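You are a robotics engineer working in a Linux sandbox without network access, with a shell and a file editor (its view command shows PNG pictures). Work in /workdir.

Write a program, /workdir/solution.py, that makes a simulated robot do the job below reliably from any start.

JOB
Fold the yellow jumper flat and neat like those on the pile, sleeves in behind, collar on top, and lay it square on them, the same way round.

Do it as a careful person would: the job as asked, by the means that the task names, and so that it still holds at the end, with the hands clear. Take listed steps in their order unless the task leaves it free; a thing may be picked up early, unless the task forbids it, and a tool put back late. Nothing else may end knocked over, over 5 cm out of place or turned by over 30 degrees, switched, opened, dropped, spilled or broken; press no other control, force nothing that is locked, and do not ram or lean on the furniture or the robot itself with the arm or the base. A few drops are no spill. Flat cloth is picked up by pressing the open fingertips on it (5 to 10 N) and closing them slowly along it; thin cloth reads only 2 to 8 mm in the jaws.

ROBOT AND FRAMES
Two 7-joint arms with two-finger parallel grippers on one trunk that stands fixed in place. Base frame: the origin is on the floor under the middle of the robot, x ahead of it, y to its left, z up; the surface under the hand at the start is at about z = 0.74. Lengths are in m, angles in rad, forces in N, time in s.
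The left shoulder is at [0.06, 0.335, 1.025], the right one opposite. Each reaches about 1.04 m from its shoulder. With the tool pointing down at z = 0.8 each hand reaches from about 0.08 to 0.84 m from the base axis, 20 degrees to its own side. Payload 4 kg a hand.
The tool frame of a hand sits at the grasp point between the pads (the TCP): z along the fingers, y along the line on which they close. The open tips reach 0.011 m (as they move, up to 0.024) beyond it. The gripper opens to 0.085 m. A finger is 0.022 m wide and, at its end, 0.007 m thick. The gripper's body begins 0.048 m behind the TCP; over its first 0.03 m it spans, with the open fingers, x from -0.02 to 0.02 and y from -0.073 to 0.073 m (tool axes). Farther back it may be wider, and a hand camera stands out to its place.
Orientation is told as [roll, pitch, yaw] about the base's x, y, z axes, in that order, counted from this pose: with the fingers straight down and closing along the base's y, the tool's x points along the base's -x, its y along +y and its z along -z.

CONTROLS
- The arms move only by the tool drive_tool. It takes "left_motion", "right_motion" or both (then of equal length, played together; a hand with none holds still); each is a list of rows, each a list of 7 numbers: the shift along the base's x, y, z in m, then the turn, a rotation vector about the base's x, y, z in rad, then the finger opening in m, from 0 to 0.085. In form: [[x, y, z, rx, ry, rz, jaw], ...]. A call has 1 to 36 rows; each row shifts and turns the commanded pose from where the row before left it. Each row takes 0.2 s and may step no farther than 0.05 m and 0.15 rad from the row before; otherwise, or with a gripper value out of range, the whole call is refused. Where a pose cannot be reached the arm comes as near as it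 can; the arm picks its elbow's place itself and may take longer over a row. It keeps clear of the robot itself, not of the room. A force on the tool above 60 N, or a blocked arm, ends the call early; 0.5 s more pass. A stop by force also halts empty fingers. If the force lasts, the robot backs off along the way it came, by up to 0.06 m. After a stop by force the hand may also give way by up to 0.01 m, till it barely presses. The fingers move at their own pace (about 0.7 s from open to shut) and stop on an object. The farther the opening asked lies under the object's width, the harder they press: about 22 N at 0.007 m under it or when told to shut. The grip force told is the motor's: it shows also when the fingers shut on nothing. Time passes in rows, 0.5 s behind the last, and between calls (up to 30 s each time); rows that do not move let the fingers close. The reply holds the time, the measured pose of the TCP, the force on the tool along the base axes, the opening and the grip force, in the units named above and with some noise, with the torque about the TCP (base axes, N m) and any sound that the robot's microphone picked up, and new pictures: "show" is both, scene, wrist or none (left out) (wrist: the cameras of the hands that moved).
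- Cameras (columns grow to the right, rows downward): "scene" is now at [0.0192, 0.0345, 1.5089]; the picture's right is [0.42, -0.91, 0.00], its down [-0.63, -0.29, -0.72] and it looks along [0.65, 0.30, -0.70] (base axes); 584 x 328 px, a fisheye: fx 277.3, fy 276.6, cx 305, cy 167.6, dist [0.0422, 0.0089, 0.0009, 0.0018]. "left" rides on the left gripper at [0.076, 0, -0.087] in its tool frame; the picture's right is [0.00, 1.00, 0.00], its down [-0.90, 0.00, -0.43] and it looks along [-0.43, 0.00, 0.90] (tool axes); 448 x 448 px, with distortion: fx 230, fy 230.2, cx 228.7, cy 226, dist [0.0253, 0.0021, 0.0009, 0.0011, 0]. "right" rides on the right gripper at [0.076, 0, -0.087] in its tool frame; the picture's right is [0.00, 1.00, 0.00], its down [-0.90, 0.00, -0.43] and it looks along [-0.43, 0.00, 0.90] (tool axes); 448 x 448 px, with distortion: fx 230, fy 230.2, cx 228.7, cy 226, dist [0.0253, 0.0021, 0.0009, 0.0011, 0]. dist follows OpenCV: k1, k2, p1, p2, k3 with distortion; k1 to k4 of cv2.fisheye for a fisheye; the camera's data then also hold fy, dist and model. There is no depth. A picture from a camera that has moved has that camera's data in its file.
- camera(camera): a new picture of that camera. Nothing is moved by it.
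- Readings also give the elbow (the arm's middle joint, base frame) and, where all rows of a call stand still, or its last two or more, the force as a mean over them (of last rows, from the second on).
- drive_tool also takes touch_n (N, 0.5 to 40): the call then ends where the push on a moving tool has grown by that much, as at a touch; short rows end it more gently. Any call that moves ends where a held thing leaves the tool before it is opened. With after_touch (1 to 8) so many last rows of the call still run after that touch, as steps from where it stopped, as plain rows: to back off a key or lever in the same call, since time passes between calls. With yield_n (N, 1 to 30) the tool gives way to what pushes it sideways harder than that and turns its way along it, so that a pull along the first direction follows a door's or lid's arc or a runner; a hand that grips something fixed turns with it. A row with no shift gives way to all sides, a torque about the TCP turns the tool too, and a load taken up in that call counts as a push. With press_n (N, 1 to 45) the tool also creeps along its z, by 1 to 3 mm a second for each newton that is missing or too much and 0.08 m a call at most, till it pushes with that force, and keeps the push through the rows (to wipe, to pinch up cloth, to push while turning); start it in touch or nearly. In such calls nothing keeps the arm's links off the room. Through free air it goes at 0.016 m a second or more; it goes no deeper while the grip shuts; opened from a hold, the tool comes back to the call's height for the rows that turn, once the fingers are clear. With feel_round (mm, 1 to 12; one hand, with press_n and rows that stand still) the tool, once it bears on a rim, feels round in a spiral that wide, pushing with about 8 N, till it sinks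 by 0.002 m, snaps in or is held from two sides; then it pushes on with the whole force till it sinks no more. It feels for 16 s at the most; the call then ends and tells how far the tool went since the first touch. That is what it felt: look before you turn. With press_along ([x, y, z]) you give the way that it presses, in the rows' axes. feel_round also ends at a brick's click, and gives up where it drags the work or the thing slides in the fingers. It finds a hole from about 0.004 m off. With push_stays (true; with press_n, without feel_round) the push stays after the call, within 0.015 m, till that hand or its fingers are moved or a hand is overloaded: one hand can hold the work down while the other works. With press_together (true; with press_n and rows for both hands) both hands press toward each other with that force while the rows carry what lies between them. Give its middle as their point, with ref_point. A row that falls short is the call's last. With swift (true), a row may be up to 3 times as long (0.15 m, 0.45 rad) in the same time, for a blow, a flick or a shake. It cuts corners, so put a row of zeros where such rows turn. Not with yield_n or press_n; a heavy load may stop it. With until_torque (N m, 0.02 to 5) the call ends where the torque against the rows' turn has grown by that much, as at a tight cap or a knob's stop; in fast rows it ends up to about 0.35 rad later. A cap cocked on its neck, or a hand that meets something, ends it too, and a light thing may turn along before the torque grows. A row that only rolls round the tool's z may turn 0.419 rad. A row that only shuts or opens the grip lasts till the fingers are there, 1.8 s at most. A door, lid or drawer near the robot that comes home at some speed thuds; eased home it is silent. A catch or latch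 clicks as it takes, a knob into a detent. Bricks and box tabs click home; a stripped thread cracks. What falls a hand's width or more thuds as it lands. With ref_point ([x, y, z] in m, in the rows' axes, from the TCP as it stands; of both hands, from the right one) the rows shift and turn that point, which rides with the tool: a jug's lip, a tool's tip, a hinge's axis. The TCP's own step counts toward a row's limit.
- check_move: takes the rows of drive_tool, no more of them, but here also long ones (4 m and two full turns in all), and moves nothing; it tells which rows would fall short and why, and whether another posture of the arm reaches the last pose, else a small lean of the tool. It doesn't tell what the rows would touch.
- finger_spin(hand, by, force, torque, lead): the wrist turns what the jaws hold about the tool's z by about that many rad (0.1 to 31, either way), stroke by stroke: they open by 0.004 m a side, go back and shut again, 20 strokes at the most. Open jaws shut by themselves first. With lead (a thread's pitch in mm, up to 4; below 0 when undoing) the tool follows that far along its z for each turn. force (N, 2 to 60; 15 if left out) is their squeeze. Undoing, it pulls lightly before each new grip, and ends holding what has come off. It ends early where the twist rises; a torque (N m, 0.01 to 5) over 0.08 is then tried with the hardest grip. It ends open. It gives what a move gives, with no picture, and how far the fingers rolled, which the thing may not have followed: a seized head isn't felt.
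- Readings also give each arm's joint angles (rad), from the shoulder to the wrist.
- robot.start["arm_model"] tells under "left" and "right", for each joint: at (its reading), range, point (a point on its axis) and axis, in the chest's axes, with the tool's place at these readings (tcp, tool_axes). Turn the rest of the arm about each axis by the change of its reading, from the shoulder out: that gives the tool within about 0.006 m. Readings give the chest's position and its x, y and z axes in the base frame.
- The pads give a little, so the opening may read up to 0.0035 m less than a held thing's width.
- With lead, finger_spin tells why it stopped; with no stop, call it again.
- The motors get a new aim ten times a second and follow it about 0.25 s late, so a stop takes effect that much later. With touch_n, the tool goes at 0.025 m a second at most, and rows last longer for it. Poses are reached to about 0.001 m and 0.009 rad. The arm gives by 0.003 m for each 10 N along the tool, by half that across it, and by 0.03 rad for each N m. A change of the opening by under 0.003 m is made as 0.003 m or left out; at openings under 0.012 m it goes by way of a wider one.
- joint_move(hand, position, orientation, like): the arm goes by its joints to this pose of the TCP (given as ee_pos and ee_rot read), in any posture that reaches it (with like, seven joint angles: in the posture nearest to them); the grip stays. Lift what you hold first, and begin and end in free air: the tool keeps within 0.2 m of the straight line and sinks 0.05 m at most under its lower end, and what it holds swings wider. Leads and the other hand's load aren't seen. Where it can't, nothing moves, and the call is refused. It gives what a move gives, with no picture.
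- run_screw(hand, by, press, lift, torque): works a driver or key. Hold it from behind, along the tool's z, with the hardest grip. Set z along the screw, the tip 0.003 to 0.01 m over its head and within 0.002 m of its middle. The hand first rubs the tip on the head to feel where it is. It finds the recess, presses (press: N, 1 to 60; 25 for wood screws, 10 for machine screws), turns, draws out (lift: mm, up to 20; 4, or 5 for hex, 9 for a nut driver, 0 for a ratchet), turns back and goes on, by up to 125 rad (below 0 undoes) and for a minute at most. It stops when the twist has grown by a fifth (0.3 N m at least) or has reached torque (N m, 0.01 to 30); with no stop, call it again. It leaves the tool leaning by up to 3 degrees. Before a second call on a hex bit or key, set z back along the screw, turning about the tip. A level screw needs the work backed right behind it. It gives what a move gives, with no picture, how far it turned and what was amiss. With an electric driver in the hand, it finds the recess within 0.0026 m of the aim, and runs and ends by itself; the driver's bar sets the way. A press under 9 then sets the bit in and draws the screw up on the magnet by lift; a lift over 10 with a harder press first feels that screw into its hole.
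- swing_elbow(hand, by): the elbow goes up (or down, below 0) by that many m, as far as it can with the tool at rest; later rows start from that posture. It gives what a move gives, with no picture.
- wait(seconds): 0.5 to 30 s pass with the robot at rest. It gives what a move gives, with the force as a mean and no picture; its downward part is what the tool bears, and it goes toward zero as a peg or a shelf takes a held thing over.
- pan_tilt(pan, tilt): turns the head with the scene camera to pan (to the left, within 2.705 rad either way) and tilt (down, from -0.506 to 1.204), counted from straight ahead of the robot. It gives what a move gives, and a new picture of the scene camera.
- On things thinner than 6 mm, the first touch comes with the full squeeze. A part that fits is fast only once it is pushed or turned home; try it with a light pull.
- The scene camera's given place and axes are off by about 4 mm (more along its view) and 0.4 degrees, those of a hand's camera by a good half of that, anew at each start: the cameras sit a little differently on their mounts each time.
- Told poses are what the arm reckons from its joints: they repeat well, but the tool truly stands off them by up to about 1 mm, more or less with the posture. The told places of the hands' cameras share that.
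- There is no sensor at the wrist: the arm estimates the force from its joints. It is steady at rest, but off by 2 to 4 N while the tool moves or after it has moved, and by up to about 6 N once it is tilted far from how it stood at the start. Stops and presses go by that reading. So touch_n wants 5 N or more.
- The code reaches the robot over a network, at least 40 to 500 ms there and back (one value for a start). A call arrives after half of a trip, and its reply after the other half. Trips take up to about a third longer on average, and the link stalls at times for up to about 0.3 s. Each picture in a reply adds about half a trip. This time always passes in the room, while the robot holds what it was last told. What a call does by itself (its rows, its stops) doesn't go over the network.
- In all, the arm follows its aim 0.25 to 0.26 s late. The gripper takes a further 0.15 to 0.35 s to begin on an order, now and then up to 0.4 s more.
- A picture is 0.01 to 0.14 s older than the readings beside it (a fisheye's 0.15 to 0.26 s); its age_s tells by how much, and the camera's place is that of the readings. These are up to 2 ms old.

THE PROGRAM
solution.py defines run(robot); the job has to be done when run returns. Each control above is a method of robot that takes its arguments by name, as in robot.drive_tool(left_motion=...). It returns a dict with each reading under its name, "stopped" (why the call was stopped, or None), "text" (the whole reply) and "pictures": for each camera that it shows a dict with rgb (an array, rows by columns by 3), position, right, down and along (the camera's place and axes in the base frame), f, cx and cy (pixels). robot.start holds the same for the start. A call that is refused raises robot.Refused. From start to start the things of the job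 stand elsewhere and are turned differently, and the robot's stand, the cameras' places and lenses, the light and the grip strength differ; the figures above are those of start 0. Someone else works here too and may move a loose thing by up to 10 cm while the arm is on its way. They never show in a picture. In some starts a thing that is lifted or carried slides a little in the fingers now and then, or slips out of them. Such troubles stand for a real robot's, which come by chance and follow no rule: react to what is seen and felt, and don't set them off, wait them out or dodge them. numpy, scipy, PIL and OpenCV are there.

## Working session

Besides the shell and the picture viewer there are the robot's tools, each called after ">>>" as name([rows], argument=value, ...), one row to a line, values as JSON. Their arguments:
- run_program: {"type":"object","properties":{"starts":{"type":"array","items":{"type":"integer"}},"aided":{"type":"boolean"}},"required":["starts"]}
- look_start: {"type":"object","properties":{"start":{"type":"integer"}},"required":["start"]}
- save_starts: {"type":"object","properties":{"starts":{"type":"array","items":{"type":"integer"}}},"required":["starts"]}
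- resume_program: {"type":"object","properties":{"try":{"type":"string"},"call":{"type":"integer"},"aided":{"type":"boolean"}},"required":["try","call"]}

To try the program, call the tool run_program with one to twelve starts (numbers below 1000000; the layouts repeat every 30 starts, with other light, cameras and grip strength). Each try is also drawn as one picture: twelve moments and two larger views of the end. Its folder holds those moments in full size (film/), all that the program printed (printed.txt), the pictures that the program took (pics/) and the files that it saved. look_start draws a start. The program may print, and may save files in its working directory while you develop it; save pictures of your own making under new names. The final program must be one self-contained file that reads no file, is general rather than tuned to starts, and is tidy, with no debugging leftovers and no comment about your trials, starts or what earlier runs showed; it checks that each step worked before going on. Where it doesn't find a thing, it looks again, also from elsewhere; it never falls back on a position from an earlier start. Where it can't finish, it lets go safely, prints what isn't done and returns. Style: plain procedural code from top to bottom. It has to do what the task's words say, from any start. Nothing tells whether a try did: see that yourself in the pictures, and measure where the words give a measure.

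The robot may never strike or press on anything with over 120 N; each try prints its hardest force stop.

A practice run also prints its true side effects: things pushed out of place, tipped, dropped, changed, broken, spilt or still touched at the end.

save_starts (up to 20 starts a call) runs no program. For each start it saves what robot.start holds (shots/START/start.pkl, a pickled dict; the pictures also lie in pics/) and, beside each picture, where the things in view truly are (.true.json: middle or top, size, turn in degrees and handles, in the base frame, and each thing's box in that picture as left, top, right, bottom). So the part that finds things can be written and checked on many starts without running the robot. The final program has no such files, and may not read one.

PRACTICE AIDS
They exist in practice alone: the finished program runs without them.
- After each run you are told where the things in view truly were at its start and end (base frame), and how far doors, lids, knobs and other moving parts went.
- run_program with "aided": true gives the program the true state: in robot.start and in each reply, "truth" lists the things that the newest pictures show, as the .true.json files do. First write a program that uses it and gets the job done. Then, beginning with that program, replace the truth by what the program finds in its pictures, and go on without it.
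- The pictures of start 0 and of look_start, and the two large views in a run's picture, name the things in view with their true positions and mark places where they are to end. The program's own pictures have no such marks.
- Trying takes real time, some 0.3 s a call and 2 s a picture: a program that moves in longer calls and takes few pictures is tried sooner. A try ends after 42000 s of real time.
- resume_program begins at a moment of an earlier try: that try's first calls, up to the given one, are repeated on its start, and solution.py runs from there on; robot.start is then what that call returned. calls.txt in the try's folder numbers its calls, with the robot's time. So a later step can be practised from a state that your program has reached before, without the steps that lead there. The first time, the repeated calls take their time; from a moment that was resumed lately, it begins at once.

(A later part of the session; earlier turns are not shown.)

```bash
cd /workdir; sed -n 1,360p dev/src/3_steps.py
```

```text
# ---------------------------------------------------------------- handling cloth

def holds(hand):
    return job.reply[hand + "_finger_gap"] > 0.0008


def carry(ways, **options):
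    """Move hands that hold cloth, and check that they still do."""
    reply = move(ways, **options)
    if not all(holds(hand) for hand in ways):
        raise Setback("the cloth has slipped from the fingers")
    return reply


def twist_of(hand):
    """How far the wrist is turned from its plain posture."""
    return wrap(yaw_of(job.turn[hand]) - azimuth(hand, job.position[hand]))


def tips_over(point, z, turn):
    """Where the TCP stands, at height z, when the fingertips are over a point."""
    return at(point + turn.apply([0, 0, 0.021])[:2], z)


def tips_at(hand, point, height, yaw, tilt=UPRIGHT):
    """The waypoint at which the fingertips are at a height over a point, with room to open a little."""
    turn = attitude(hand, at(point - 0.024 * tilt, TABLE + height + 0.024), yaw, tilt)
    return tips_over(point, TABLE + height + finger_drop(turn, 0.024), turn), turn, None


def plan_grip(hand, point, line, opening, one_sided=True, dip=0.03, yaw=None, floor=0.0):
    """A pinch at a point, floor over the table, that closes along a line.

    The finger that starts farther along the line is tipped lower by the angle dip.
    In a one-sided pinch it sweeps the cloth up to the other one, which stays on the point.
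    """
    yaw = nearest_yaw(heading(line) + np.pi / 2, azimuth(hand, point) if yaw is None else yaw)
    turn = level_attitude(hand, at(point + one_sided * line * opening / 2, TABLE + floor + 0.05), yaw, -dip * line)
    closing = turn.apply([0, 1, 0])[:2]
    return SimpleNamespace(point=point, line=line, turn=turn, opening=opening, yaw=yaw, floor=floor, tilt=UPRIGHT,
                           sweep=one_sided * np.sign(closing @ line) * closing * opening / 2)


def effort(hand, grip):
    """How hard it is for a hand to make a grip well."""
    swing = abs(wrap(yaw_of(grip.turn) - grip.yaw))
    return np.linalg.norm(tilt_of(grip.turn)) + 1.5 * swing + 0.1 * distance(hand, grip.point)


def pile_gap(grip):
    """How far the fingers' knuckles keep from the pile in a grip."""
    knuckle = grip.turn.apply([0, 0.03 + grip.opening / 2, 0])[:2]
    span = grip.point + grip.sweep + np.outer(np.linspace(-1, 1, 5), knuckle)
    return np.abs(local(job.pile, span)).max(0).min() - FOLDED_HALF


def hover(grips):
    """Bring the opened hands over their grips.  Returns the readings there, with close pictures."""
    ways = {}
    for hand, grip in grips.items():
        above = tips_over(grip.point + grip.sweep, TABLE + grip.floor + 0.07, grip.turn)
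        high = above + [0, 0, 0.07]
        halfway = (job.position[hand] + high) / 2
        twist = (twist_of(hand) + wrap(yaw_of(grip.turn) - azimuth(hand, above))) / 2
        ways[hand] = [(halfway, attitude(hand, halfway, azimuth(hand, halfway) + twist), grip.opening),
                      (high, grip.turn, None), (above, None, None)]
    if caller() == "pat_down" or traceback.extract_stack()[-2].name == "pat_down": r = move(ways, show="wrist"); heights(); return r  #DEV
    return move(ways, show="wrist")


def press_on(grips, force, idle):
    """Set the open fingertips on the cloth, and push with a force over the idle readings."""
    ways = {}
    for hand, grip in grips.items():
        z = TABLE + grip.floor + finger_drop(grip.turn, grip.opening) - force * GIVE + 0.001
        point = grip.point + grip.sweep
        ways[hand] = [(tips_over(point, z + gap, grip.turn), grip.turn, None) for gap in (0.015, 0, 0)]
    move(ways)
    for _ in range(4):
        missing = {hand: force + idle[hand + "_force"][2] - job.reply[hand + "_force"][2] for hand in grips}
        if max(map(abs, missing.values())) < 2.2:
            break
        move({hand: [(job.position[hand] - [0, 0, GIVE * missing[hand]], None, None)] for hand in grips})


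def close_on(grips):
    """Close pressed fingers slowly along the cloth, and take the push off."""
    ways = {}
    for hand, grip in grips.items():
        # The tips reach out as they close, and they begin a row later than the arm.
        shares = np.linspace(1, 0, 4)
        lifts = finger_reach(grip.opening * shares) - finger_reach(grip.opening)
        places = [job.position[hand] + at(grip.sweep * (share - 1), lift) for share, lift in zip(shares, lifts)]
        ways[hand] = [(places[arm], None, grip.opening * shares[jaws])
                      for jaws, arm in ((1, 0), (2, 1), (3, 2), (3, 3), (3, 3))]
    move(ways)
    move({hand: [(job.position[hand] + [0, 0, 0.008], None, None)] for hand in grips})
    for hand in grips:
        if job.reply[hand + "_finger_force"] < 10 and job.reply[hand + "_finger_gap"] > 0.0045:
            move({hand: [(None, None, 0.003), (None, None, 0.0)]})
    log("GRIP", *["%s %.1f lean %.2f yaw off %.2f" % (h[0], 1000 * job.reply[h + "_finger_gap"], np.linalg.norm(tilt_of(g.turn)), wrap(yaw_of(g.turn) - g.yaw)) for h, g in grips.items()])  #DEV


def pinch(grips, cloth=None):
    """Pinch up cloth by the planned grips; with its map, their points are put right from close by."""
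    idle = hover(grips)
    for hand, grip in grips.items() if cloth else ():
        grip.point = grip.point + shift_seen(idle["pictures"][hand], cloth, grip.point)
        if pile_gap(grip) < 0:
            raise Setback("the pile is in the way")
    for force in (PRESS, PRESS + 1, PRESS + 2):
        press_on(grips, force, idle)
        close_on(grips)
        grips = {hand: grip for hand, grip in grips.items() if not holds(hand)}
        if not grips:
            return
        move({hand: [(job.position[hand] + [0, 0, 0.02], None, None)] + [(None, None, grip.opening)] * 3
              for hand, grip in grips.items()})
        for grip in grips.values():
            grip.point = grip.point - 0.004 * grip.line
            grip.turn = tool_turn(yaw_of(grip.turn), tilt_of(grip.turn) - 0.06 * grip.line)
    raise Setback("a pinch took no cloth")


def let_go(hands, opening=0.04, onward=None):
    """Open the fingers and take the hands up; moving onward first tips a standing pleat over."""
    ways = {}
    for hand in hands:
        point, height, turn = job.position[hand][:2], job.position[hand][2] - TABLE, job.turn[hand]
        ahead = onward[hand] if onward else np.zeros(2)
        ways[hand] = [(None, None, opening), (None, None, None), (None, None, None)]
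        ways[hand] += [pose(hand, point + far * ahead, height + up, yaw_of(turn), tilt_of(turn))
                       for far, up in ((0.016, 0.004), (0.028, 0.014), (0.028, 0.05), (0.02, max(0.15 - height, 0.07)))]
    move(ways)


def turn_over(grips, travels, floor=0.0, roll=0.5):
    """Turn pinched edges over by their travels, like a page, and let them go floor over the table.

    The hands roll forward on the way, so that the edges fall the right way.
    """
    ways = {hand: [] for hand in grips}
    for hand, grip in grips.items():
        travel, yaw = travels[hand], yaw_of(grip.turn)
        for angle in (0.6, 1.2, 1.8, 2.4, np.pi):
            share = (1 - np.cos(angle)) / 2
            height = 0.005 + floor * share + 0.4 * np.linalg.norm(travel) * np.sin(angle)
            point = grip.point + share * travel
            tilts = grip.tilt - np.outer(np.linspace(roll * share, 0, 12), unit(travel))
            places = at(point, TABLE + height + 0.024) - 0.024 * np.c_[tilts, np.zeros(12)]
            tilt = tilts[np.argmin(shortfall(hand, places, tilts))]
            ways[hand].append(tips_at(hand, point, height, yaw + min(2 * share, 1) * wrap(grip.yaw - yaw), tilt))
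    carry(ways)
    let_go(list(grips), 0.023, {hand: unit(travel) for hand, travel in travels.items()})


def slide(frame, goal, floor=0.0):
    """Press open fingertips on the middle of folded cloth, and slide it from its frame to another."""
    turn, middle = angle_between(frame[1], goal[1]), (frame[0] + goal[0]) / 2
    hand = min(HANDS, key=lambda h: max(distance(h, frame[0]), distance(h, goal[0])))
    yaw = azimuth(hand, middle) - turn / 2
    grip = plan_grip(hand, frame[0], left_of(toward(yaw)), 0.08, False, 0.0, yaw, floor + 0.008)
    press_on({hand: grip}, 5.0, hover({hand: grip}))
    z, way = job.position[hand][2] - finger_drop(grip.turn, grip.opening), []
    for share in np.linspace(0.2, 1, 5):
        point = frame[0] + share * (goal[0] - frame[0])
        held = level_attitude(hand, at(point, z + 0.04), yaw_of(grip.turn) + share * turn)
        way.append((tips_over(point, z + finger_drop(held, grip.opening), held), held, None))
    move({hand: way}, step=0.015)
    move({hand: [(job.position[hand] + [0, 0, up], None, None) for up in (0.02, 0.06)]})
    job.middle = goal[0]


def put_down():
    """Lower onto free table whatever is still held, and let go."""
    holding = [hand for hand in HANDS if job.opening[hand] == 0 and holds(hand)]
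    high = [hand for hand in holding if job.position[hand][2] > TABLE + 0.09]
    high = sorted(high, key=lambda hand: -job.position[hand][2])[:1]
    for hand in HANDS:
        if hand not in high and job.opening[hand] < WIDE_OPEN:
            let_go([hand], 0.03)
            move({hand: [parking(hand)]})
    for hand in high:
        free = GRID[job.room > min(0.2, job.room.max() - 0.02)]
        here = job.position[hand][:2]
        point = free[np.argmin(np.linalg.norm(free - here, axis=1) + sum(strain(h, free) for h in HANDS) / 4
                               + strain(hand, free))]
        yaw = azimuth(hand, point)
        move({hand: [pose(hand, here, 0.5, azimuth(hand, here)), pose(hand, point, 0.6, yaw),
                     pose(hand, point, 0.08, yaw)]})
        let_go([hand], WIDE_OPEN)
        job.middle = point


def recover(setback):
    """Tell what went wrong, and get the hands free."""
    print(setback)
    log("SETBACK", setback)  #DEV
    for _ in range(3):
        try:
            return put_down()
        except Setback as hindrance:
            print(hindrance)
            log("SETBACK again", hindrance)  #DEV


# ---------------------------------------------------------------- opening the jumper

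def pinch_end(cloth, hand, end, side):
    """Pinch across a narrow end, clear of the pile, and note how the hand is turned to it."""
    tip, axis = end
    most = 0.9 * (distance(hand, tip) < 0.68)
    yaw = azimuth(hand, tip) + np.clip(wrap(heading(side * axis) - azimuth(hand, tip)), -most, most)
    plans = [(depth, swing) for depth in (0.02, 0.03, 0.04) for swing in (0, -0.25, 0.25, -0.5, 0.5, -0.8, 0.8)]
    grips = [plan_grip(hand, spot(end, 0, -depth), turned(left_of(axis), swing), 0.056, False, 0.0, yaw)
             for depth, swing in plans]
    costs = np.abs(plans) @ [20, 1] + [60 * max(0.025 - pile_gap(grip), 0) for grip in grips]
    pinch({hand: grips[np.argmin(costs)]}, cloth)
    job.end_yaw[hand] = yaw_of(job.turn[hand]) - heading(axis)


def take_lowest_end(holder, side):
    """Let the jumper hang from one hand, trail its lowest end on the table and take that with the other.

    Returns whether it hung as long as it does from cuff to cuff.
    """
    taker = OTHER[holder]
    trail = place_for_trail(taker)
    start, over = job.position[holder][:2], spot(trail, 0, 0.02)
    yaw = azimuth(holder, over)
    carry({holder: [pose(holder, start, max(job.position[holder][2] - TABLE, 0.15), yaw_of(job.turn[holder])),
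                    pose(holder, (start + over) / 2, 0.32, yaw), pose(holder, over, 0.45, yaw)]})
    for length in (0.72, 0.5):
        ahead = [spot(trail, 0, v) for v in (0.02, 0.02, 0.02, 0.04, 0.2, 0.34)]
        heights = length + np.array([-0.17, -0.06, 0.05, -0.01, -0.13, -0.26])
        way = [pose(holder, point, height, azimuth(holder, point)) for point, height in zip(ahead, heights)]
        carry({holder: way[:3]}, step=0.03)
        carry({holder: way[3:]})
        cloth, job.middle = find_cloth([scene_picture(trail[0])]), spot(trail, 0, 0.2)
        u, v = local(trail, cloth.points) if cloth else np.ones((2, 1))
        v = v + (abs(u) > 0.15)
        log("trail", length, v.min())  #DEV
        if v.min() < 0.2:
            pinch_end(cloth, taker, end_of(cloth, cloth.points[np.argmin(v)]), side)
            return length > 0.7 and v.min() < 0.08
    raise Setback("the trailing end does not show")


def lay_by_cuffs(side):
    """Stretch the jumper between its cuffs and lay it down doubled, its top half underneath."""
    place = place_for_folding(side)
    log("cuffs", place)  #DEV
    path = [(0.24, 0.0, 0.58), (0.32, -0.08, 0.42), (0.32, -0.08, 0.335), (0.32, 0.14, 0.14), (0.32, 0.25, 0.06)]
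    ways = {}
    for hand in HANDS:
        sign, here = side * SIGN[hand], job.position[hand]
        cuff = spot(place, sign * CUFF[0], CUFF[1])
        along_sleeve = heading(cuff - spot(place, sign * ARMHOLE[0], ARMHOLE[1]))
        twist = np.clip(wrap(along_sleeve + job.end_yaw[hand] - azimuth(hand, cuff)), -2.0, 2.0)
        heights = (max(here[2] - TABLE, 0.2), 0.6)
        ways[hand] = [pose(hand, here[:2], height, yaw_of(job.turn[hand])) for height in heights]
        for (u, v, height), turn in zip(path, [(twist_of(hand) + twist) / 2] + [twist] * 4):
            point = spot(place, sign * u, v)
            ways[hand].append(pose(hand, point, height, azimuth(hand, point) + turn))
        ways[hand] += [tips_at(hand, cuff, height, azimuth(hand, cuff) + twist) for height in (0.02, 0.004)]
    carry({hand: way[:4] for hand, way in ways.items()})
    carry({hand: way[4:] for hand, way in ways.items()})
    let_go(HANDS, 0.04)
    job.middle = spot(place, 0, 0.12)


def open_by_cuffs(cloth, hand, end):
    """Take one end, pass from lowest end to lowest end until both cuffs are held, and lay them out."""
    side = 1 if job.pile[1] @ unit(job.pile[0]) > 0 else -1
    pinch_end(cloth, hand, end, side)
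    for _ in range(4):
        if take_lowest_end(hand, side):
            return lay_by_cuffs(side)
        move({hand: [pose(hand, job.position[hand][:2], 0.12, yaw_of(job.turn[hand]))]})
        move({hand: [(None, None, WIDE_OPEN), (None, None, None), (None, None, None), parking(hand)]})
        hand = OTHER[hand]
    raise Setback("the cuffs were not found")


def open_out(cloth, hem, length):
    """Turn the lower half of the doubled jumper over by the hem's corners, as far as both hands reach."""
    sides, grips, travels = sides_of(hem), {}, {}
    for far in np.linspace(2 * length, length + 0.06, 30):
        if all(distance(hand, spot(hem, side * 0.111, -far)) < 0.96 for hand, side in sides.items()):
            break
    log("open short", 2 * length - far)  #DEV
    for hand, side in sides.items():
        point = spot(hem, side * 0.106, -0.026)
        grips[hand], travels[hand] = plan_grip(hand, point, hem[1], 0.038), spot(hem, side * 0.111, -far) - point
        grips[hand].tilt = -0.04 * side * left_of(hem[1])
    pinch(grips, cloth)
    turn_over(grips, travels, roll=0.3)


def draw_out(hem, length):
    """Stroke the hem away from the collar until no pleat is left across the body."""
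    slide((spot(hem, 0, -0.05), hem[1]), (spot(hem, 0, LENGTH - length - 0.035), hem[1]))


def choose_end(cloth, change_hands):
    """The hand and the end of cloth to begin with."""
    end = find_tip(cloth)
    hand = "left" if end[0][1] > cloth.points[:, 1].mean() else "right"
    if change_hands:
        far_end = end_of(cloth, cloth.points[np.argmax(np.linalg.norm(cloth.points - end[0], axis=1))])
        hand, end = min((OTHER[hand], end), (hand, far_end), key=lambda pair: distance(pair[0], pair[1][0]))
    return OTHER[hand] if distance(hand, end[0]) > 0.92 else hand, end


def lay_out():
    """Bring the jumper to lie flat and face down with its sleeves out.  Returns what is known of it."""
    laid, opened, stroked = False, False, 0.0
    for _ in range(18):
        try:
            cloth = look()
            hem = find_hem(cloth)
            if hem is not None and cloth.white.sum() * CELL ** 2 < 0.002:
                body, length = find_body(cloth, hem)
                log("body", body, length, "white", cloth.white.sum() * CELL ** 2)  #DEV
                doubled = 0 < length < 0.26
                shoulders = (spot(hem, 0, -0.06), -hem[1]) if doubled else body
                if all(find_cuff(cloth, shoulders, side) for side in (1, -1)):
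                    if doubled and not opened:
                        open_out(cloth, hem, length)
                        opened = True
                        continue
                    if max(0.26, stroked + 0.01) <= length < 0.352:
                        stroked = length
                        draw_out(hem, length)
                        continue
                    if length > 0.325:
                        return SimpleNamespace(cloth=cloth, body=body, length=length)
            # If it was laid down before, it has come down the wrong way round, so the hands change cuffs.
            hand, end = choose_end(cloth, laid)
            laid, opened, stroked = False, False, 0.0
            open_by_cuffs(cloth, hand, end)
            laid = True
        except Setback as setback:
            recover(setback)
    raise Setback("the jumper does not lie flat")


# ---------------------------------------------------------------- folding

def work_on(jumper, step, *arguments, last=False):
    """Do a step on the flat jumper, again if it goes wrong, and map the jumper after all but the last."""
    for _ in range(3):
        outline = local(jumper.body, GRID[rim_of(jumper.cloth)])
        try:
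            step(jumper, *arguments)
            done = True
        except Setback as setback:
            recover(setback)
            done = False
        if done and last:
```

```bash
cd /workdir; sed -n 360,700p dev/src/3_steps.py; cat dev/src/0_dev.py dev/src/4_var.py dev/build.py
```

```text
        if done and last:
            return
        jumper.cloth = look(0.42)
        body, fit = follow_body(jumper.body, outline, jumper.cloth, 0.016)
        if fit < 0.55:
            body, fit = follow_body(jumper.body, outline, jumper.cloth, 0.11)
        if fit < 0.4:
            raise Setback("the jumper has lost its shape")
        jumper.body = body
        if done:
            return
    raise Setback("a fold did not work")


def half_widths(jumper, side, levels):
    outward = side * left_of(jumper.body[1])
    return np.array([edge_along(jumper.cloth, spot(jumper.body, 0, v), outward) for v in levels])


def fold_line(v):
    """Where a side is folded at v; the fold bulges out beyond that between the grips."""
    return np.interp(v, [ARMHOLE[1], LENGTH], [FOLDED_HALF - 0.006, FOLDED_HALF - 0.01])


def fold_flap(jumper, side, v):
    """Fold a side in by its edge at v."""
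    outward, edge = side * left_of(jumper.body[1]), half_widths(jumper, side, [v])[0]
    u = min(edge, CHEST_HALF) - (0.022 if edge < CHEST_HALF + 0.02 else 0.028)
    point, travel = spot(jumper.body, side * u, v), -2 * max(u - fold_line(v), 0.005) * outward
    grips = {hand: plan_grip(hand, point, outward, 0.036) for hand in HANDS}
    hand = min(HANDS, key=lambda h: effort(h, grips[h]) + 0.3 * strain(h, point + travel))
    pinch({hand: grips[hand]}, jumper.cloth)
    turn_over({hand: grips[hand]}, {hand: travel}, 0.001)


def trim_side(jumper, side, first, allowed):
    """Fold a side in, from v = first down, where it is wider than allowed.  Returns whether it was."""
    levels = np.arange(first, jumper.length - 0.02, 0.01)
    widths = half_widths(jumper, side, levels)
    log("side", side, 1000 * widths[::2])  #DEV
    if widths.max() > allowed:
        widest = np.average(levels, weights=np.maximum(widths - widths.max() + 0.012, 0))
        work_on(jumper, fold_flap, side, min(widest, jumper.length - 0.035))
    return widths.max() > allowed


def flip_sleeve(jumper, side):
    """Turn a sleeve over at its root, and lay it taut down and across the back."""
    cuff = find_cuff(jumper.cloth, jumper.body, side)
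    if cuff is None:
        raise Setback("a cuff does not show")
    point, axis = spot(cuff, 0, -0.03), cuff[1]
    root = (spot(jumper.body, side * (2 * fold_line(0) - SHOULDER_POINT[0]), SHOULDER_POINT[1]), jumper.body[1])
    radius, across, down = 0.7 * SLEEVE, 0.068, 0.965 * SLEEVE
    path = [(radius * np.cos(angle), 0.61 * SLEEVE, 0.9 * radius * np.sin(angle)) for angle in (0.6, 1.2, 1.8, 2.35)]
    path += [(-1.5 * across, down - 0.04, 0.06), (-across, down, 0.007)]
    goal = spot(root, -side * across, down)
    ahead = unit(goal - root[0])
    swing = angle_between(-axis, ahead)
    grips = {hand: plan_grip(hand, point, axis, 0.044, yaw=azimuth(hand, goal) - swing / 2) for hand in HANDS}
    hand = min(HANDS, key=lambda h: effort(h, grips[h]) + strain(h, goal))
    log("sleeve", side, np.array(local(jumper.body, point)), hand, swing)  #DEV
    pinch({hand: grips[hand]}, jumper.cloth)
    yaw = yaw_of(job.turn[hand])
    carry({hand: [tips_at(hand, point, 0.05, yaw, tilt_of(job.turn[hand]))]
           + [tips_at(hand, spot(root, side * u, v), height, yaw + share * swing, -0.4 * share ** 2 * ahead)
              for (u, v, height), share in zip(path, (0.1, 0.25, 0.4, 0.6, 0.85, 1))]})
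    let_go([hand], 0.024, {hand: ahead})


def middle_of(jumper):
    return spot(jumper.body, 0, LENGTH / 2), jumper.body[1]


def slide_body(jumper, goal):
    slide(middle_of(jumper), goal)
    jumper.body = (spot(goal, 0, -LENGTH / 2), goal[1])


def make_room(jumper):
    """Slide the flat jumper away from whatever lies too near for the fingers."""
    middle, flanks = middle_of(jumper), body_footprint(-LENGTH / 2)
    goal = better_place(middle, np.transpose(local(middle, jumper.cloth.points[::400])),
                        lambda frames: 20 * np.maximum(0.005 - room_for(frames, flanks), 0))
    if goal is not None:
        work_on(jumper, slide_body, goal)


def fold_sides(jumper):
    """Fold both sides and the sleeves onto the back, to the width of the pile."""
    for side in (1, -1):
        work_on(jumper, fold_flap, side, ARMHOLE[1])
        if trim_side(jumper, side, 0.23, FOLDED_HALF + 0.006):
            trim_side(jumper, side, 0.23, FOLDED_HALF + 0.014)
    for side in (1, -1):
        work_on(jumper, flip_sleeve, side)
    for side in (1, -1):
        trim_side(jumper, side, 0.06, FOLDED_HALF + 0.02)


def spine_of(jumper):
    """The frame of the middle of the narrow body, along the line between its two folds."""
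    levels = np.linspace(0.07, jumper.length - 0.025, 14)
    left, right = (half_widths(jumper, side, levels) for side in (1, -1))
    slope, offset = np.polyfit(levels - LENGTH / 2, (left - right) / 2, 1)
    log("spine", slope, offset, 1000 * left[::2], 1000 * right[::2])  #DEV
    return spot(jumper.body, offset, LENGTH / 2), turned(jumper.body[1], slope)


def fold_in_half(jumper):
    """Bring the shoulders over onto the hem, with a hand on either side of the collar."""
    cloth, middle = jumper.cloth, spine_of(jumper)
    axis = middle[1]
    top, hem = (np.median([edge_along(cloth, spot(middle, u, 0), s * axis) for u in (-0.04, 0, 0.04)]) for s in (-1, 1))
    widest = np.percentile(abs(local(middle, cloth.points)[0]), 99)
    if abs(top + hem - LENGTH) > 0.045 or widest > FOLDED_HALF + 0.025:
        raise Setback("the sides are not folded neatly")
    # The collar goes a little beyond the hem, to make up for the length that the fold takes.
    collar = hem + 0.01 + (LENGTH - top - hem) / 3
    v = 0.027 - np.mean([edge_along(cloth, spot(middle, u, 0), -axis) for u in (0.058, -0.058)])
    log("top", top, "hem", hem)  #DEV
    job.middle = spot(middle, 0, hem / 2)
    grips, travels, inward = {}, {}, {}
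    for hand, side in sides_of(middle).items():
        grips[hand] = plan_grip(hand, spot(middle, side * 0.058, v), -axis, 0.038, dip=0.13)
        travels[hand] = spot(middle, side * 0.062, collar - top - v) - grips[hand].point
        inward[hand] = -side * left_of(axis)
    # The hands keep apart by leaning outward; the more so if both cameras stand between them.
    facing = {hand: toward(grips[hand].yaw) @ inward[hand] > 0 for hand in HANDS}
    for hand in HANDS:
        grips[hand].tilt = (0.36 if all(facing.values()) else 0.25) * inward[hand]
    first = max(HANDS, key=lambda hand: facing[hand] + distance(hand, grips[hand].point))
    pinch({first: grips[first]}, cloth)
    carry({first: [tips_at(first, grips[first].point, 0.012, yaw_of(job.turn[first]), 2 * grips[first].tilt)]})
    pinch({OTHER[first]: grips[OTHER[first]]}, cloth)
    carry({hand: [tips_at(hand, grip.point, 0.012, yaw_of(grip.turn), grip.tilt)] for hand, grip in grips.items()})
    turn_over(grips, travels, 0.006)


def folding_trouble(frames):
    """How hard it is for both hands to bring the shoulders of the narrow body over onto its hem."""
    cost = 0.2 * (1 - frames[1] @ job.pile[1])
    for v, least, most in ((-0.15, 0.36, 0.67), (0.16, 0.4, 0.72)):
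        points = {hand: spot(frames, side * 0.06, v) for hand, side in sides_of(job.pile).items()}
        for hand, point in points.items():
            cost += 5 * (np.maximum(distance(hand, point) - most, 0) + np.maximum(least - distance(hand, point), 0))
        cost += 5 * np.maximum(0.09 - arm_gap(points["left"], points["right"]), 0)
    half = LENGTH / 2
    hands = footprint([(0.08, -half - HAND_ROOM), (0.11, -half), (0.11, half), (0.08, half + 0.03)])
    return cost + 20 * np.maximum(-room_for(frames, hands), 0)


def fold_to_packet(jumper):
    """Bring the narrow body to where both hands reach it, and fold it in half."""
    for _ in range(2):
        goal = better_place(middle_of(jumper), footprint([(FOLDED_HALF, -LENGTH / 2), (FOLDED_HALF, LENGTH / 2)]),
                            folding_trouble, 0.1 * np.arange(-9, 10))
        if goal is None:
            break
        work_on(jumper, slide_body, goal)
    work_on(jumper, fold_in_half, last=True)


# ---------------------------------------------------------------- onto the pile

def lifting_trouble(frames, half):
    """How hard it is for both hands to take a packet, half as long, by the sides of its collar end."""
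    v, points, cost = half - 0.045, {}, 0.2 * (1 - frames[1] @ job.pile[1])
    for hand, side in sides_of(job.pile).items():
        points[hand] = spot(frames, side * 0.065, v)
        places = np.column_stack([points[hand], np.full(len(points[hand]), TRAVEL)])
        cost += 8 * shortfall(hand, places, -LIFT_DIP * side * left_of(frames[1]))
        cost += 5 * np.maximum(0.32 - distance(hand, points[hand]), 0)
        fingers = [(side * (FOLDED_HALF + HAND_ROOM), v + along) for along in (-0.03, 0.02)]
        cost += 20 * np.maximum(-room_for(frames, fingers), 0)
    return cost + 5 * np.maximum(0.09 - arm_gap(points["left"], points["right"]), 0)


def lift_packet(cloth, packet, dip):
    """Take the packet by both sides of its collar end, and check that the hem comes up too."""
    frame, axis, half = packet.frame, packet.frame[1], packet.length / 2
    sides, grips = sides_of(job.pile), {}
    for hand, side in sides.items():
        start, outward = spot(frame, 0, half - 0.045), side * left_of(axis)
        point = start + (edge_along(cloth, start, outward) - 0.019) * outward
        grips[hand] = plan_grip(hand, point, outward, 0.042, False, dip)
        grips[hand].tilt = -dip * outward
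    pinch(grips, cloth)
    lifted = carry({hand: [tips_at(hand, grip.point - 0.04 * axis, 0.06, yaw_of(grip.turn), grip.tilt + 0.15 * axis)]
                    for hand, grip in grips.items()}, show="wrist")
    for hand, grip in grips.items():
        u, v = np.mgrid[-0.03:0:8j, 0.028:0.04:4j]
        corner = grip.point + spot((np.zeros(2), axis), sides[hand] * u, v)
        left = (sort_colours(colours(lifted["pictures"][hand], corner, TABLE + 0.003)) == CLOTH).mean()
        log("hem left", hand, left)  #DEV
        if left > 0.5 and lifted[hand + "_finger_gap"] < 0.0058:
            move({h: [tips_at(h, g.point, 0.008, yaw_of(g.turn), g.tilt)] for h, g in grips.items()})
            raise Setback("the hem has stayed on the table")
    return grips


def lay_on_pile(packet, grips):
    """Carry the hanging packet over, set its fold on the pile's edge and lay it down toward the collar."""
    turn = angle_between(packet.frame[1], job.pile[1])
    places = {hand: local(packet.frame, grip.point) for hand, grip in grips.items()}
    # The less the hands are pitched, the farther the packet hangs out behind them.
    for back, pitch in ((0.075, 0.7), (0.06, 0.5), (0.045, 0.2), (0.03, 0.0), (0.015, 0.0)):
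        if max(distance(hand, spot(job.pile, u, -back)) for hand, (u, v) in places.items()) < 1.02:
            break
    ways = {}
    for hand, grip in grips.items():
        u, v = places[hand]
        hanging, yaw = PILE_HEIGHT + v + packet.length / 2 - 0.025 * (0.7 - pitch), yaw_of(grip.turn)
        u -= 0.001 * np.sign(u)
        ways[hand] = [tips_at(hand, spot(packet.frame, u, v - 0.08), hanging + 0.04, yaw,
                              grip.tilt + pitch * packet.frame[1])]
        u += DEV.V.get("off", 0) * (DEV.attempt == 0)  #DEV
        for along, height, lean in ((-back - 0.005, hanging + 0.04, pitch), (-back, hanging, pitch),
                                    (max(v - 0.045, -back), PILE_HEIGHT + 0.07, 0.65 * pitch),
                                    (v + 0.002, PILE_HEIGHT + 0.006, 0)):
            ways[hand].append(tips_at(hand, spot(job.pile, u, along), height, yaw + turn,
                                      turned(grip.tilt, turn) + lean * job.pile[1]))
    log("lay", back, pitch, turn)  #DEV
    job.over_pile = True
    carry({hand: way[:2] for hand, way in ways.items()})
    if DEV.V.pop("drop", 0): move({"left": [(None, None, 0.02)] * 3 + [(None, None, 0.0)] * 3})  #DEV
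    carry({hand: way[2:] for hand, way in ways.items()})
    let_go(HANDS, 0.035)


def take_to_pile(axis):
    """Bring the packet to where both hands reach it, and lay it on the pile.  Returns how it was measured."""
    slides = misses = 0
    while misses < 3:
        cloth = look(0.3, TABLE + 0.012)
        packet = measure_packet(cloth, axis)
        half = packet.length / 2
        goal = better_place(packet.frame, [(u * FOLDED_HALF, v * half) for u in (-1, 0, 1) for v in (-1, 0, 1)],
                            lambda frames: lifting_trouble(frames, half), 0.1 * np.arange(-9, 10))
        if goal is not None and slides < 3:
            slide(packet.frame, goal)
            axis, slides = goal[1], slides + 1
            continue
        measure_pile(job.pile[0])
        try:
            grips = lift_packet(cloth, packet, LIFT_DIP + 0.06 * misses)
        except Setback as setback:
            recover(setback)
            axis, misses = packet.frame[1], misses + 1
            continue
        lay_on_pile(packet, grips)
        return packet
    raise Setback("the packet could not be lifted")


def pat_down(packet):
    """Press the bulging fold flat with the open fingertips."""
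    park()
    hand = min(HANDS, key=lambda h: distance(h, job.pile[0]))
    for u in DEV.V.get("spots", (-0.025, 0.025)):
        point = spot(job.pile, u, DEV.V.get("inside", 0.028) - packet.length / 2)
        grip = plan_grip(hand, point, left_of(job.pile[1]), 0.075, False, 0.0, floor=PILE_HEIGHT + 0.008)
        press_on({hand: grip}, DEV.V.get("pat", 15.0), hover({hand: grip}))
        move({hand: [(job.position[hand] + [0, 0, up], None, None) for up in (0, 0.02, 0.08)]})


def square_up(packet):
    """Check how the packet lies on the pile, and slide it square if it is a little off."""
    for slides_left in (2, 1, 0):
        park()
        band, knit = find_band(picture_from_above(job.pile[0], 0.38), PILE_TOP + 0.015, job.pile[0])
        if band is None:
            raise Setback("the jumper does not lie neatly on the pile")
        axis = turned(band[1] * np.sign(band[1] @ job.pile[1]), -packet.slant)
        frame = (band[0] - spot((np.zeros(2), axis), *packet.band), axis)
        offset, turn = np.abs(local(job.pile, frame[0])).max(), abs(angle_between(axis, job.pile[1]))
        overhang = np.percentile(np.abs(local(job.pile, knit)).max(0), 99.5) - FOLDED_HALF
        log("final", np.array(local(job.pile, frame[0])), angle_between(job.pile[1], axis), "overhang", overhang, np.percentile(local(job.pile, knit), [0.2, 99.8], axis=1).T.ravel())  #DEV
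        if offset < 0.011 and turn < 0.12 or offset > 0.07 or not slides_left:
            break
        park()
        slide(frame, job.pile, PILE_HEIGHT)
    if offset > 0.018 or turn > 0.17 or overhang > 0.018:
        raise Setback("the jumper does not lie square on the pile")


def clear_pile():
    """Take the jumper back to the table if it lies on the pile."""
    park()
    cloth = find_cloth([scene_picture(job.pile[0])])
    if cloth is None or np.abs(local(job.pile, cloth.points)).max(0).min() < 2 * FOLDED_HALF:
        hand = min(HANDS, key=lambda h: distance(h, job.pile[0]))
        across = left_of(toward(azimuth(hand, job.pile[0])))
        try:
            pinch({hand: plan_grip(hand, job.pile[0], across, 0.05, False, 0.0, floor=PILE_HEIGHT + 0.006)})
            carry({hand: [pose(hand, job.pile[0], 0.3, yaw_of(job.turn[hand]))]}, step=0.02)
            put_down()
        except Setback as setback:
            recover(setback)
    job.over_pile = False


def run(robot):
    job.robot, job.position, job.turn, job.end_yaw, job.over_pile = robot, {}, {}, {}, False
    job.opening = {hand: WIDE_OPEN for hand in HANDS}
    take_readings(robot.start)
    job.middle = (job.position["left"][:2] + job.position["right"][:2]) / 2
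    try:
        survey()
    except Setback as setback:
        print("Not done:", setback)
        return
    DEV.V = variant(); log(DEV.V); DEV.attempt = -1  #DEV
    for _ in range(4):
        try:
            DEV.attempt += 1  #DEV
            if DEV.attempt >= DEV.V.get("tries", 2): break  #DEV
            if job.over_pile:
                clear_pile()
            jumper = lay_out()
            if DEV.attempt and (DEV.V.get("off") or DEV.V.get("short")): break  #DEV
            make_room(jumper)
            fold_sides(jumper)
            fold_to_packet(jumper)
            packet = take_to_pile(jumper.body[1])
            pat_down(packet)
            square_up(packet)
            print("The jumper lies folded on the pile.")
            break
        except Setback as setback:
            recover(setback)
    else:
        print("Not done: the jumper does not lie folded on the pile.")
    park()
    side_views()  #DEV
    print("real", round(time.time() - DEV.t0))  #DEV
import time, json, sys, traceback  #DEV
np.set_printoptions(precision=3, suppress=True)  #DEV
DEV = SimpleNamespace(t0=time.time(), n=0, V={}, attempt=-1, shows=dict(lay_by_cuffs="scene", lay_on_pile="scene", fold_in_half="scene", put_down="scene", clear_pile="scene"))  #DEV
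def log(*a): print(*[round(x, 4) if isinstance(x, float) else x for x in a], file=open('log.txt', 'a'))  #DEV
def caller(): return next((f.name for f in traceback.extract_stack()[::-1] if f.name not in ('caller', 'move', 'note', 'keep', 'carry', 'rise', 'scene_picture', 'picture_from_above', 'snap') and f.name[0] != '<'), '')  #DEV
def keep(p, label):  #DEV
    DEV.n += 1; name = '%03d_%s_%s' % (DEV.n, caller(), label); log('  pic', name)  #DEV
    cv2.imwrite(name + '.png', np.ascontiguousarray(p['rgb'][..., ::-1]))  #DEV
    json.dump({k: (v.tolist() if hasattr(v, 'tolist') else v) for k, v in p.items() if k != 'rgb'}, open(name + '.json', 'w'))  #DEV
def note(r, hands):  #DEV
    log('%s t=%.1f real=%.0f %s' % (caller(), r['time_s'], time.time() - DEV.t0, r['stopped'] or ''), *['| %s %s err %.3f F%s gap %.1f/%.0f j%s' % (h[0], np.array(r[h + '_ee_pos']), np.linalg.norm(job.position[h] - r[h + '_ee_pos']), np.round(r[h + '_force']).astype(int).tolist(), 1000 * r[h + '_finger_gap'], r[h + '_finger_force'], np.round(r[h + '_joint angles'], 1).tolist()) for h in hands], *[l for l in r['text'].split('\n') if 'short' in l or 'sound' in l or 'thud' in l])  #DEV
    for c, p in r.get('pictures', {}).items(): keep(p, c)  #DEV
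def draw(cloth):  #DEV
    np.savez_compressed('%03d_cloth' % DEV.n, mask=cloth.mask, chart=cloth.chart.astype(np.int8), white=cloth.white)  #DEV
def snap(label): keep(job.robot.camera(camera='scene')['pictures']['scene'], label)  #DEV
KEYS = {0: [0.539, 0.083, 16.0], 1: [0.511, -0.242, 3.0], 2: [0.63, -0.343, -9.0], 3: [0.515, 0.145, 13.0], 4: [0.536, -0.083, -1.0], 5: [0.604, 0.484, 160.0], 6: [0.471, -0.343, -23.0], 7: [0.595, -0.391, 13.0], 8: [0.576, -0.051, 29.0], 9: [0.374, 0.22, -3.0], 10: [0.593, -0.241, 27.0], 11: [0.449, -0.005, -1.0], 12: [0.465, -0.298, 6.0], 13: [0.451, 0.055, -7.0], 14: [0.74, 0.49, 185.0], 15: [0.571, 0.061, 18.0], 16: [0.505, -0.405, 4.0], 17: [0.691, 0.31, 176.0], 18: [0.476, -0.271, 3.0], 19: [0.496, -0.381, -3.0], 20: [0.487, 0.026, 35.0], 21: [0.439, -0.401, -3.0], 22: [0.385, -0.313, 8.0], 23: [0.572, -0.099, -2.0], 24: [0.662, -0.326, 32.0], 25: [0.536, -0.477, 31.0], 26: [0.575, -0.008, -17.0], 27: [0.516, -0.028, 4.0], 28: [0.464, -0.235, -5.0], 29: [0.553, -0.028, 20.0]}  #DEV
def variant():  #DEV
    k = min(KEYS, key=lambda k: np.linalg.norm(job.pile[0] - KEYS[k][:2]) + 0.1 * abs(wrap(heading(job.pile[1]) - np.radians(KEYS[k][2]))))  #DEV
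    return dict(VARIANTS.get(k, {}), layout=k)  #DEV
def heights():  #DEV
    for t in job.reply.get("truth") or []:  #DEV
        if t["name"] == "yellow jumper": log("HEIGHT top %.3f centre %.3f" % (t["top_z"] - TABLE, t["centre"][2] - TABLE))  #DEV
def side_views():  #DEV
    picture_from_above(job.pile[0], 0.3); heights(); log("truth", job.reply.get("truth")); park()  #DEV
    hand = max(HANDS, key=lambda h: distance(h, job.pile[0]))  #DEV
    if not 0.62 < distance(hand, job.pile[0]) < 1.1: return  #DEV
    yaw = azimuth(hand, job.pile[0]); p = job.pile[0] - 0.17 * toward(yaw)  #DEV
    move({hand: [pose(hand, p, 0.3, yaw, 1.0 * toward(yaw)), pose(hand, p, 0.09, yaw, 1.15 * toward(yaw)), (None, None, None)]}, show="wrist")  #DEV
    park()  #DEV
VARIANTS = {1: dict(off=0.04), 4: dict(drop=1, short=1), 6: dict(pat=25.0), 8: dict(pat=10.0), 11: dict(spots=(-0.03, 0.0, 0.03), pat=20.0), 13: dict(inside=0.04), 16: dict(inside=0.018), 17: dict(), 22: dict(pat=25.0, spots=(0.0,)), 25: dict(), 27: dict(), 29: dict()}  #DEV
import sys,glob,re
src=''.join(open(f).read() for f in sorted(glob.glob('/workdir/dev/src/[1-9]_*.py')))
if len(sys.argv)>1 and sys.argv[1]=='final':
    src=''.join(l for l in src.splitlines(True) if not l.rstrip().endswith('#DEV'))
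else:
    src=src.replace('job = SimpleNamespace()\n','job = SimpleNamespace()\n'+open('/workdir/dev/src/0_dev.py').read(),1)
open(sys.argv[2] if len(sys.argv)>2 else '/workdir/solution.py','w').write(src)
```

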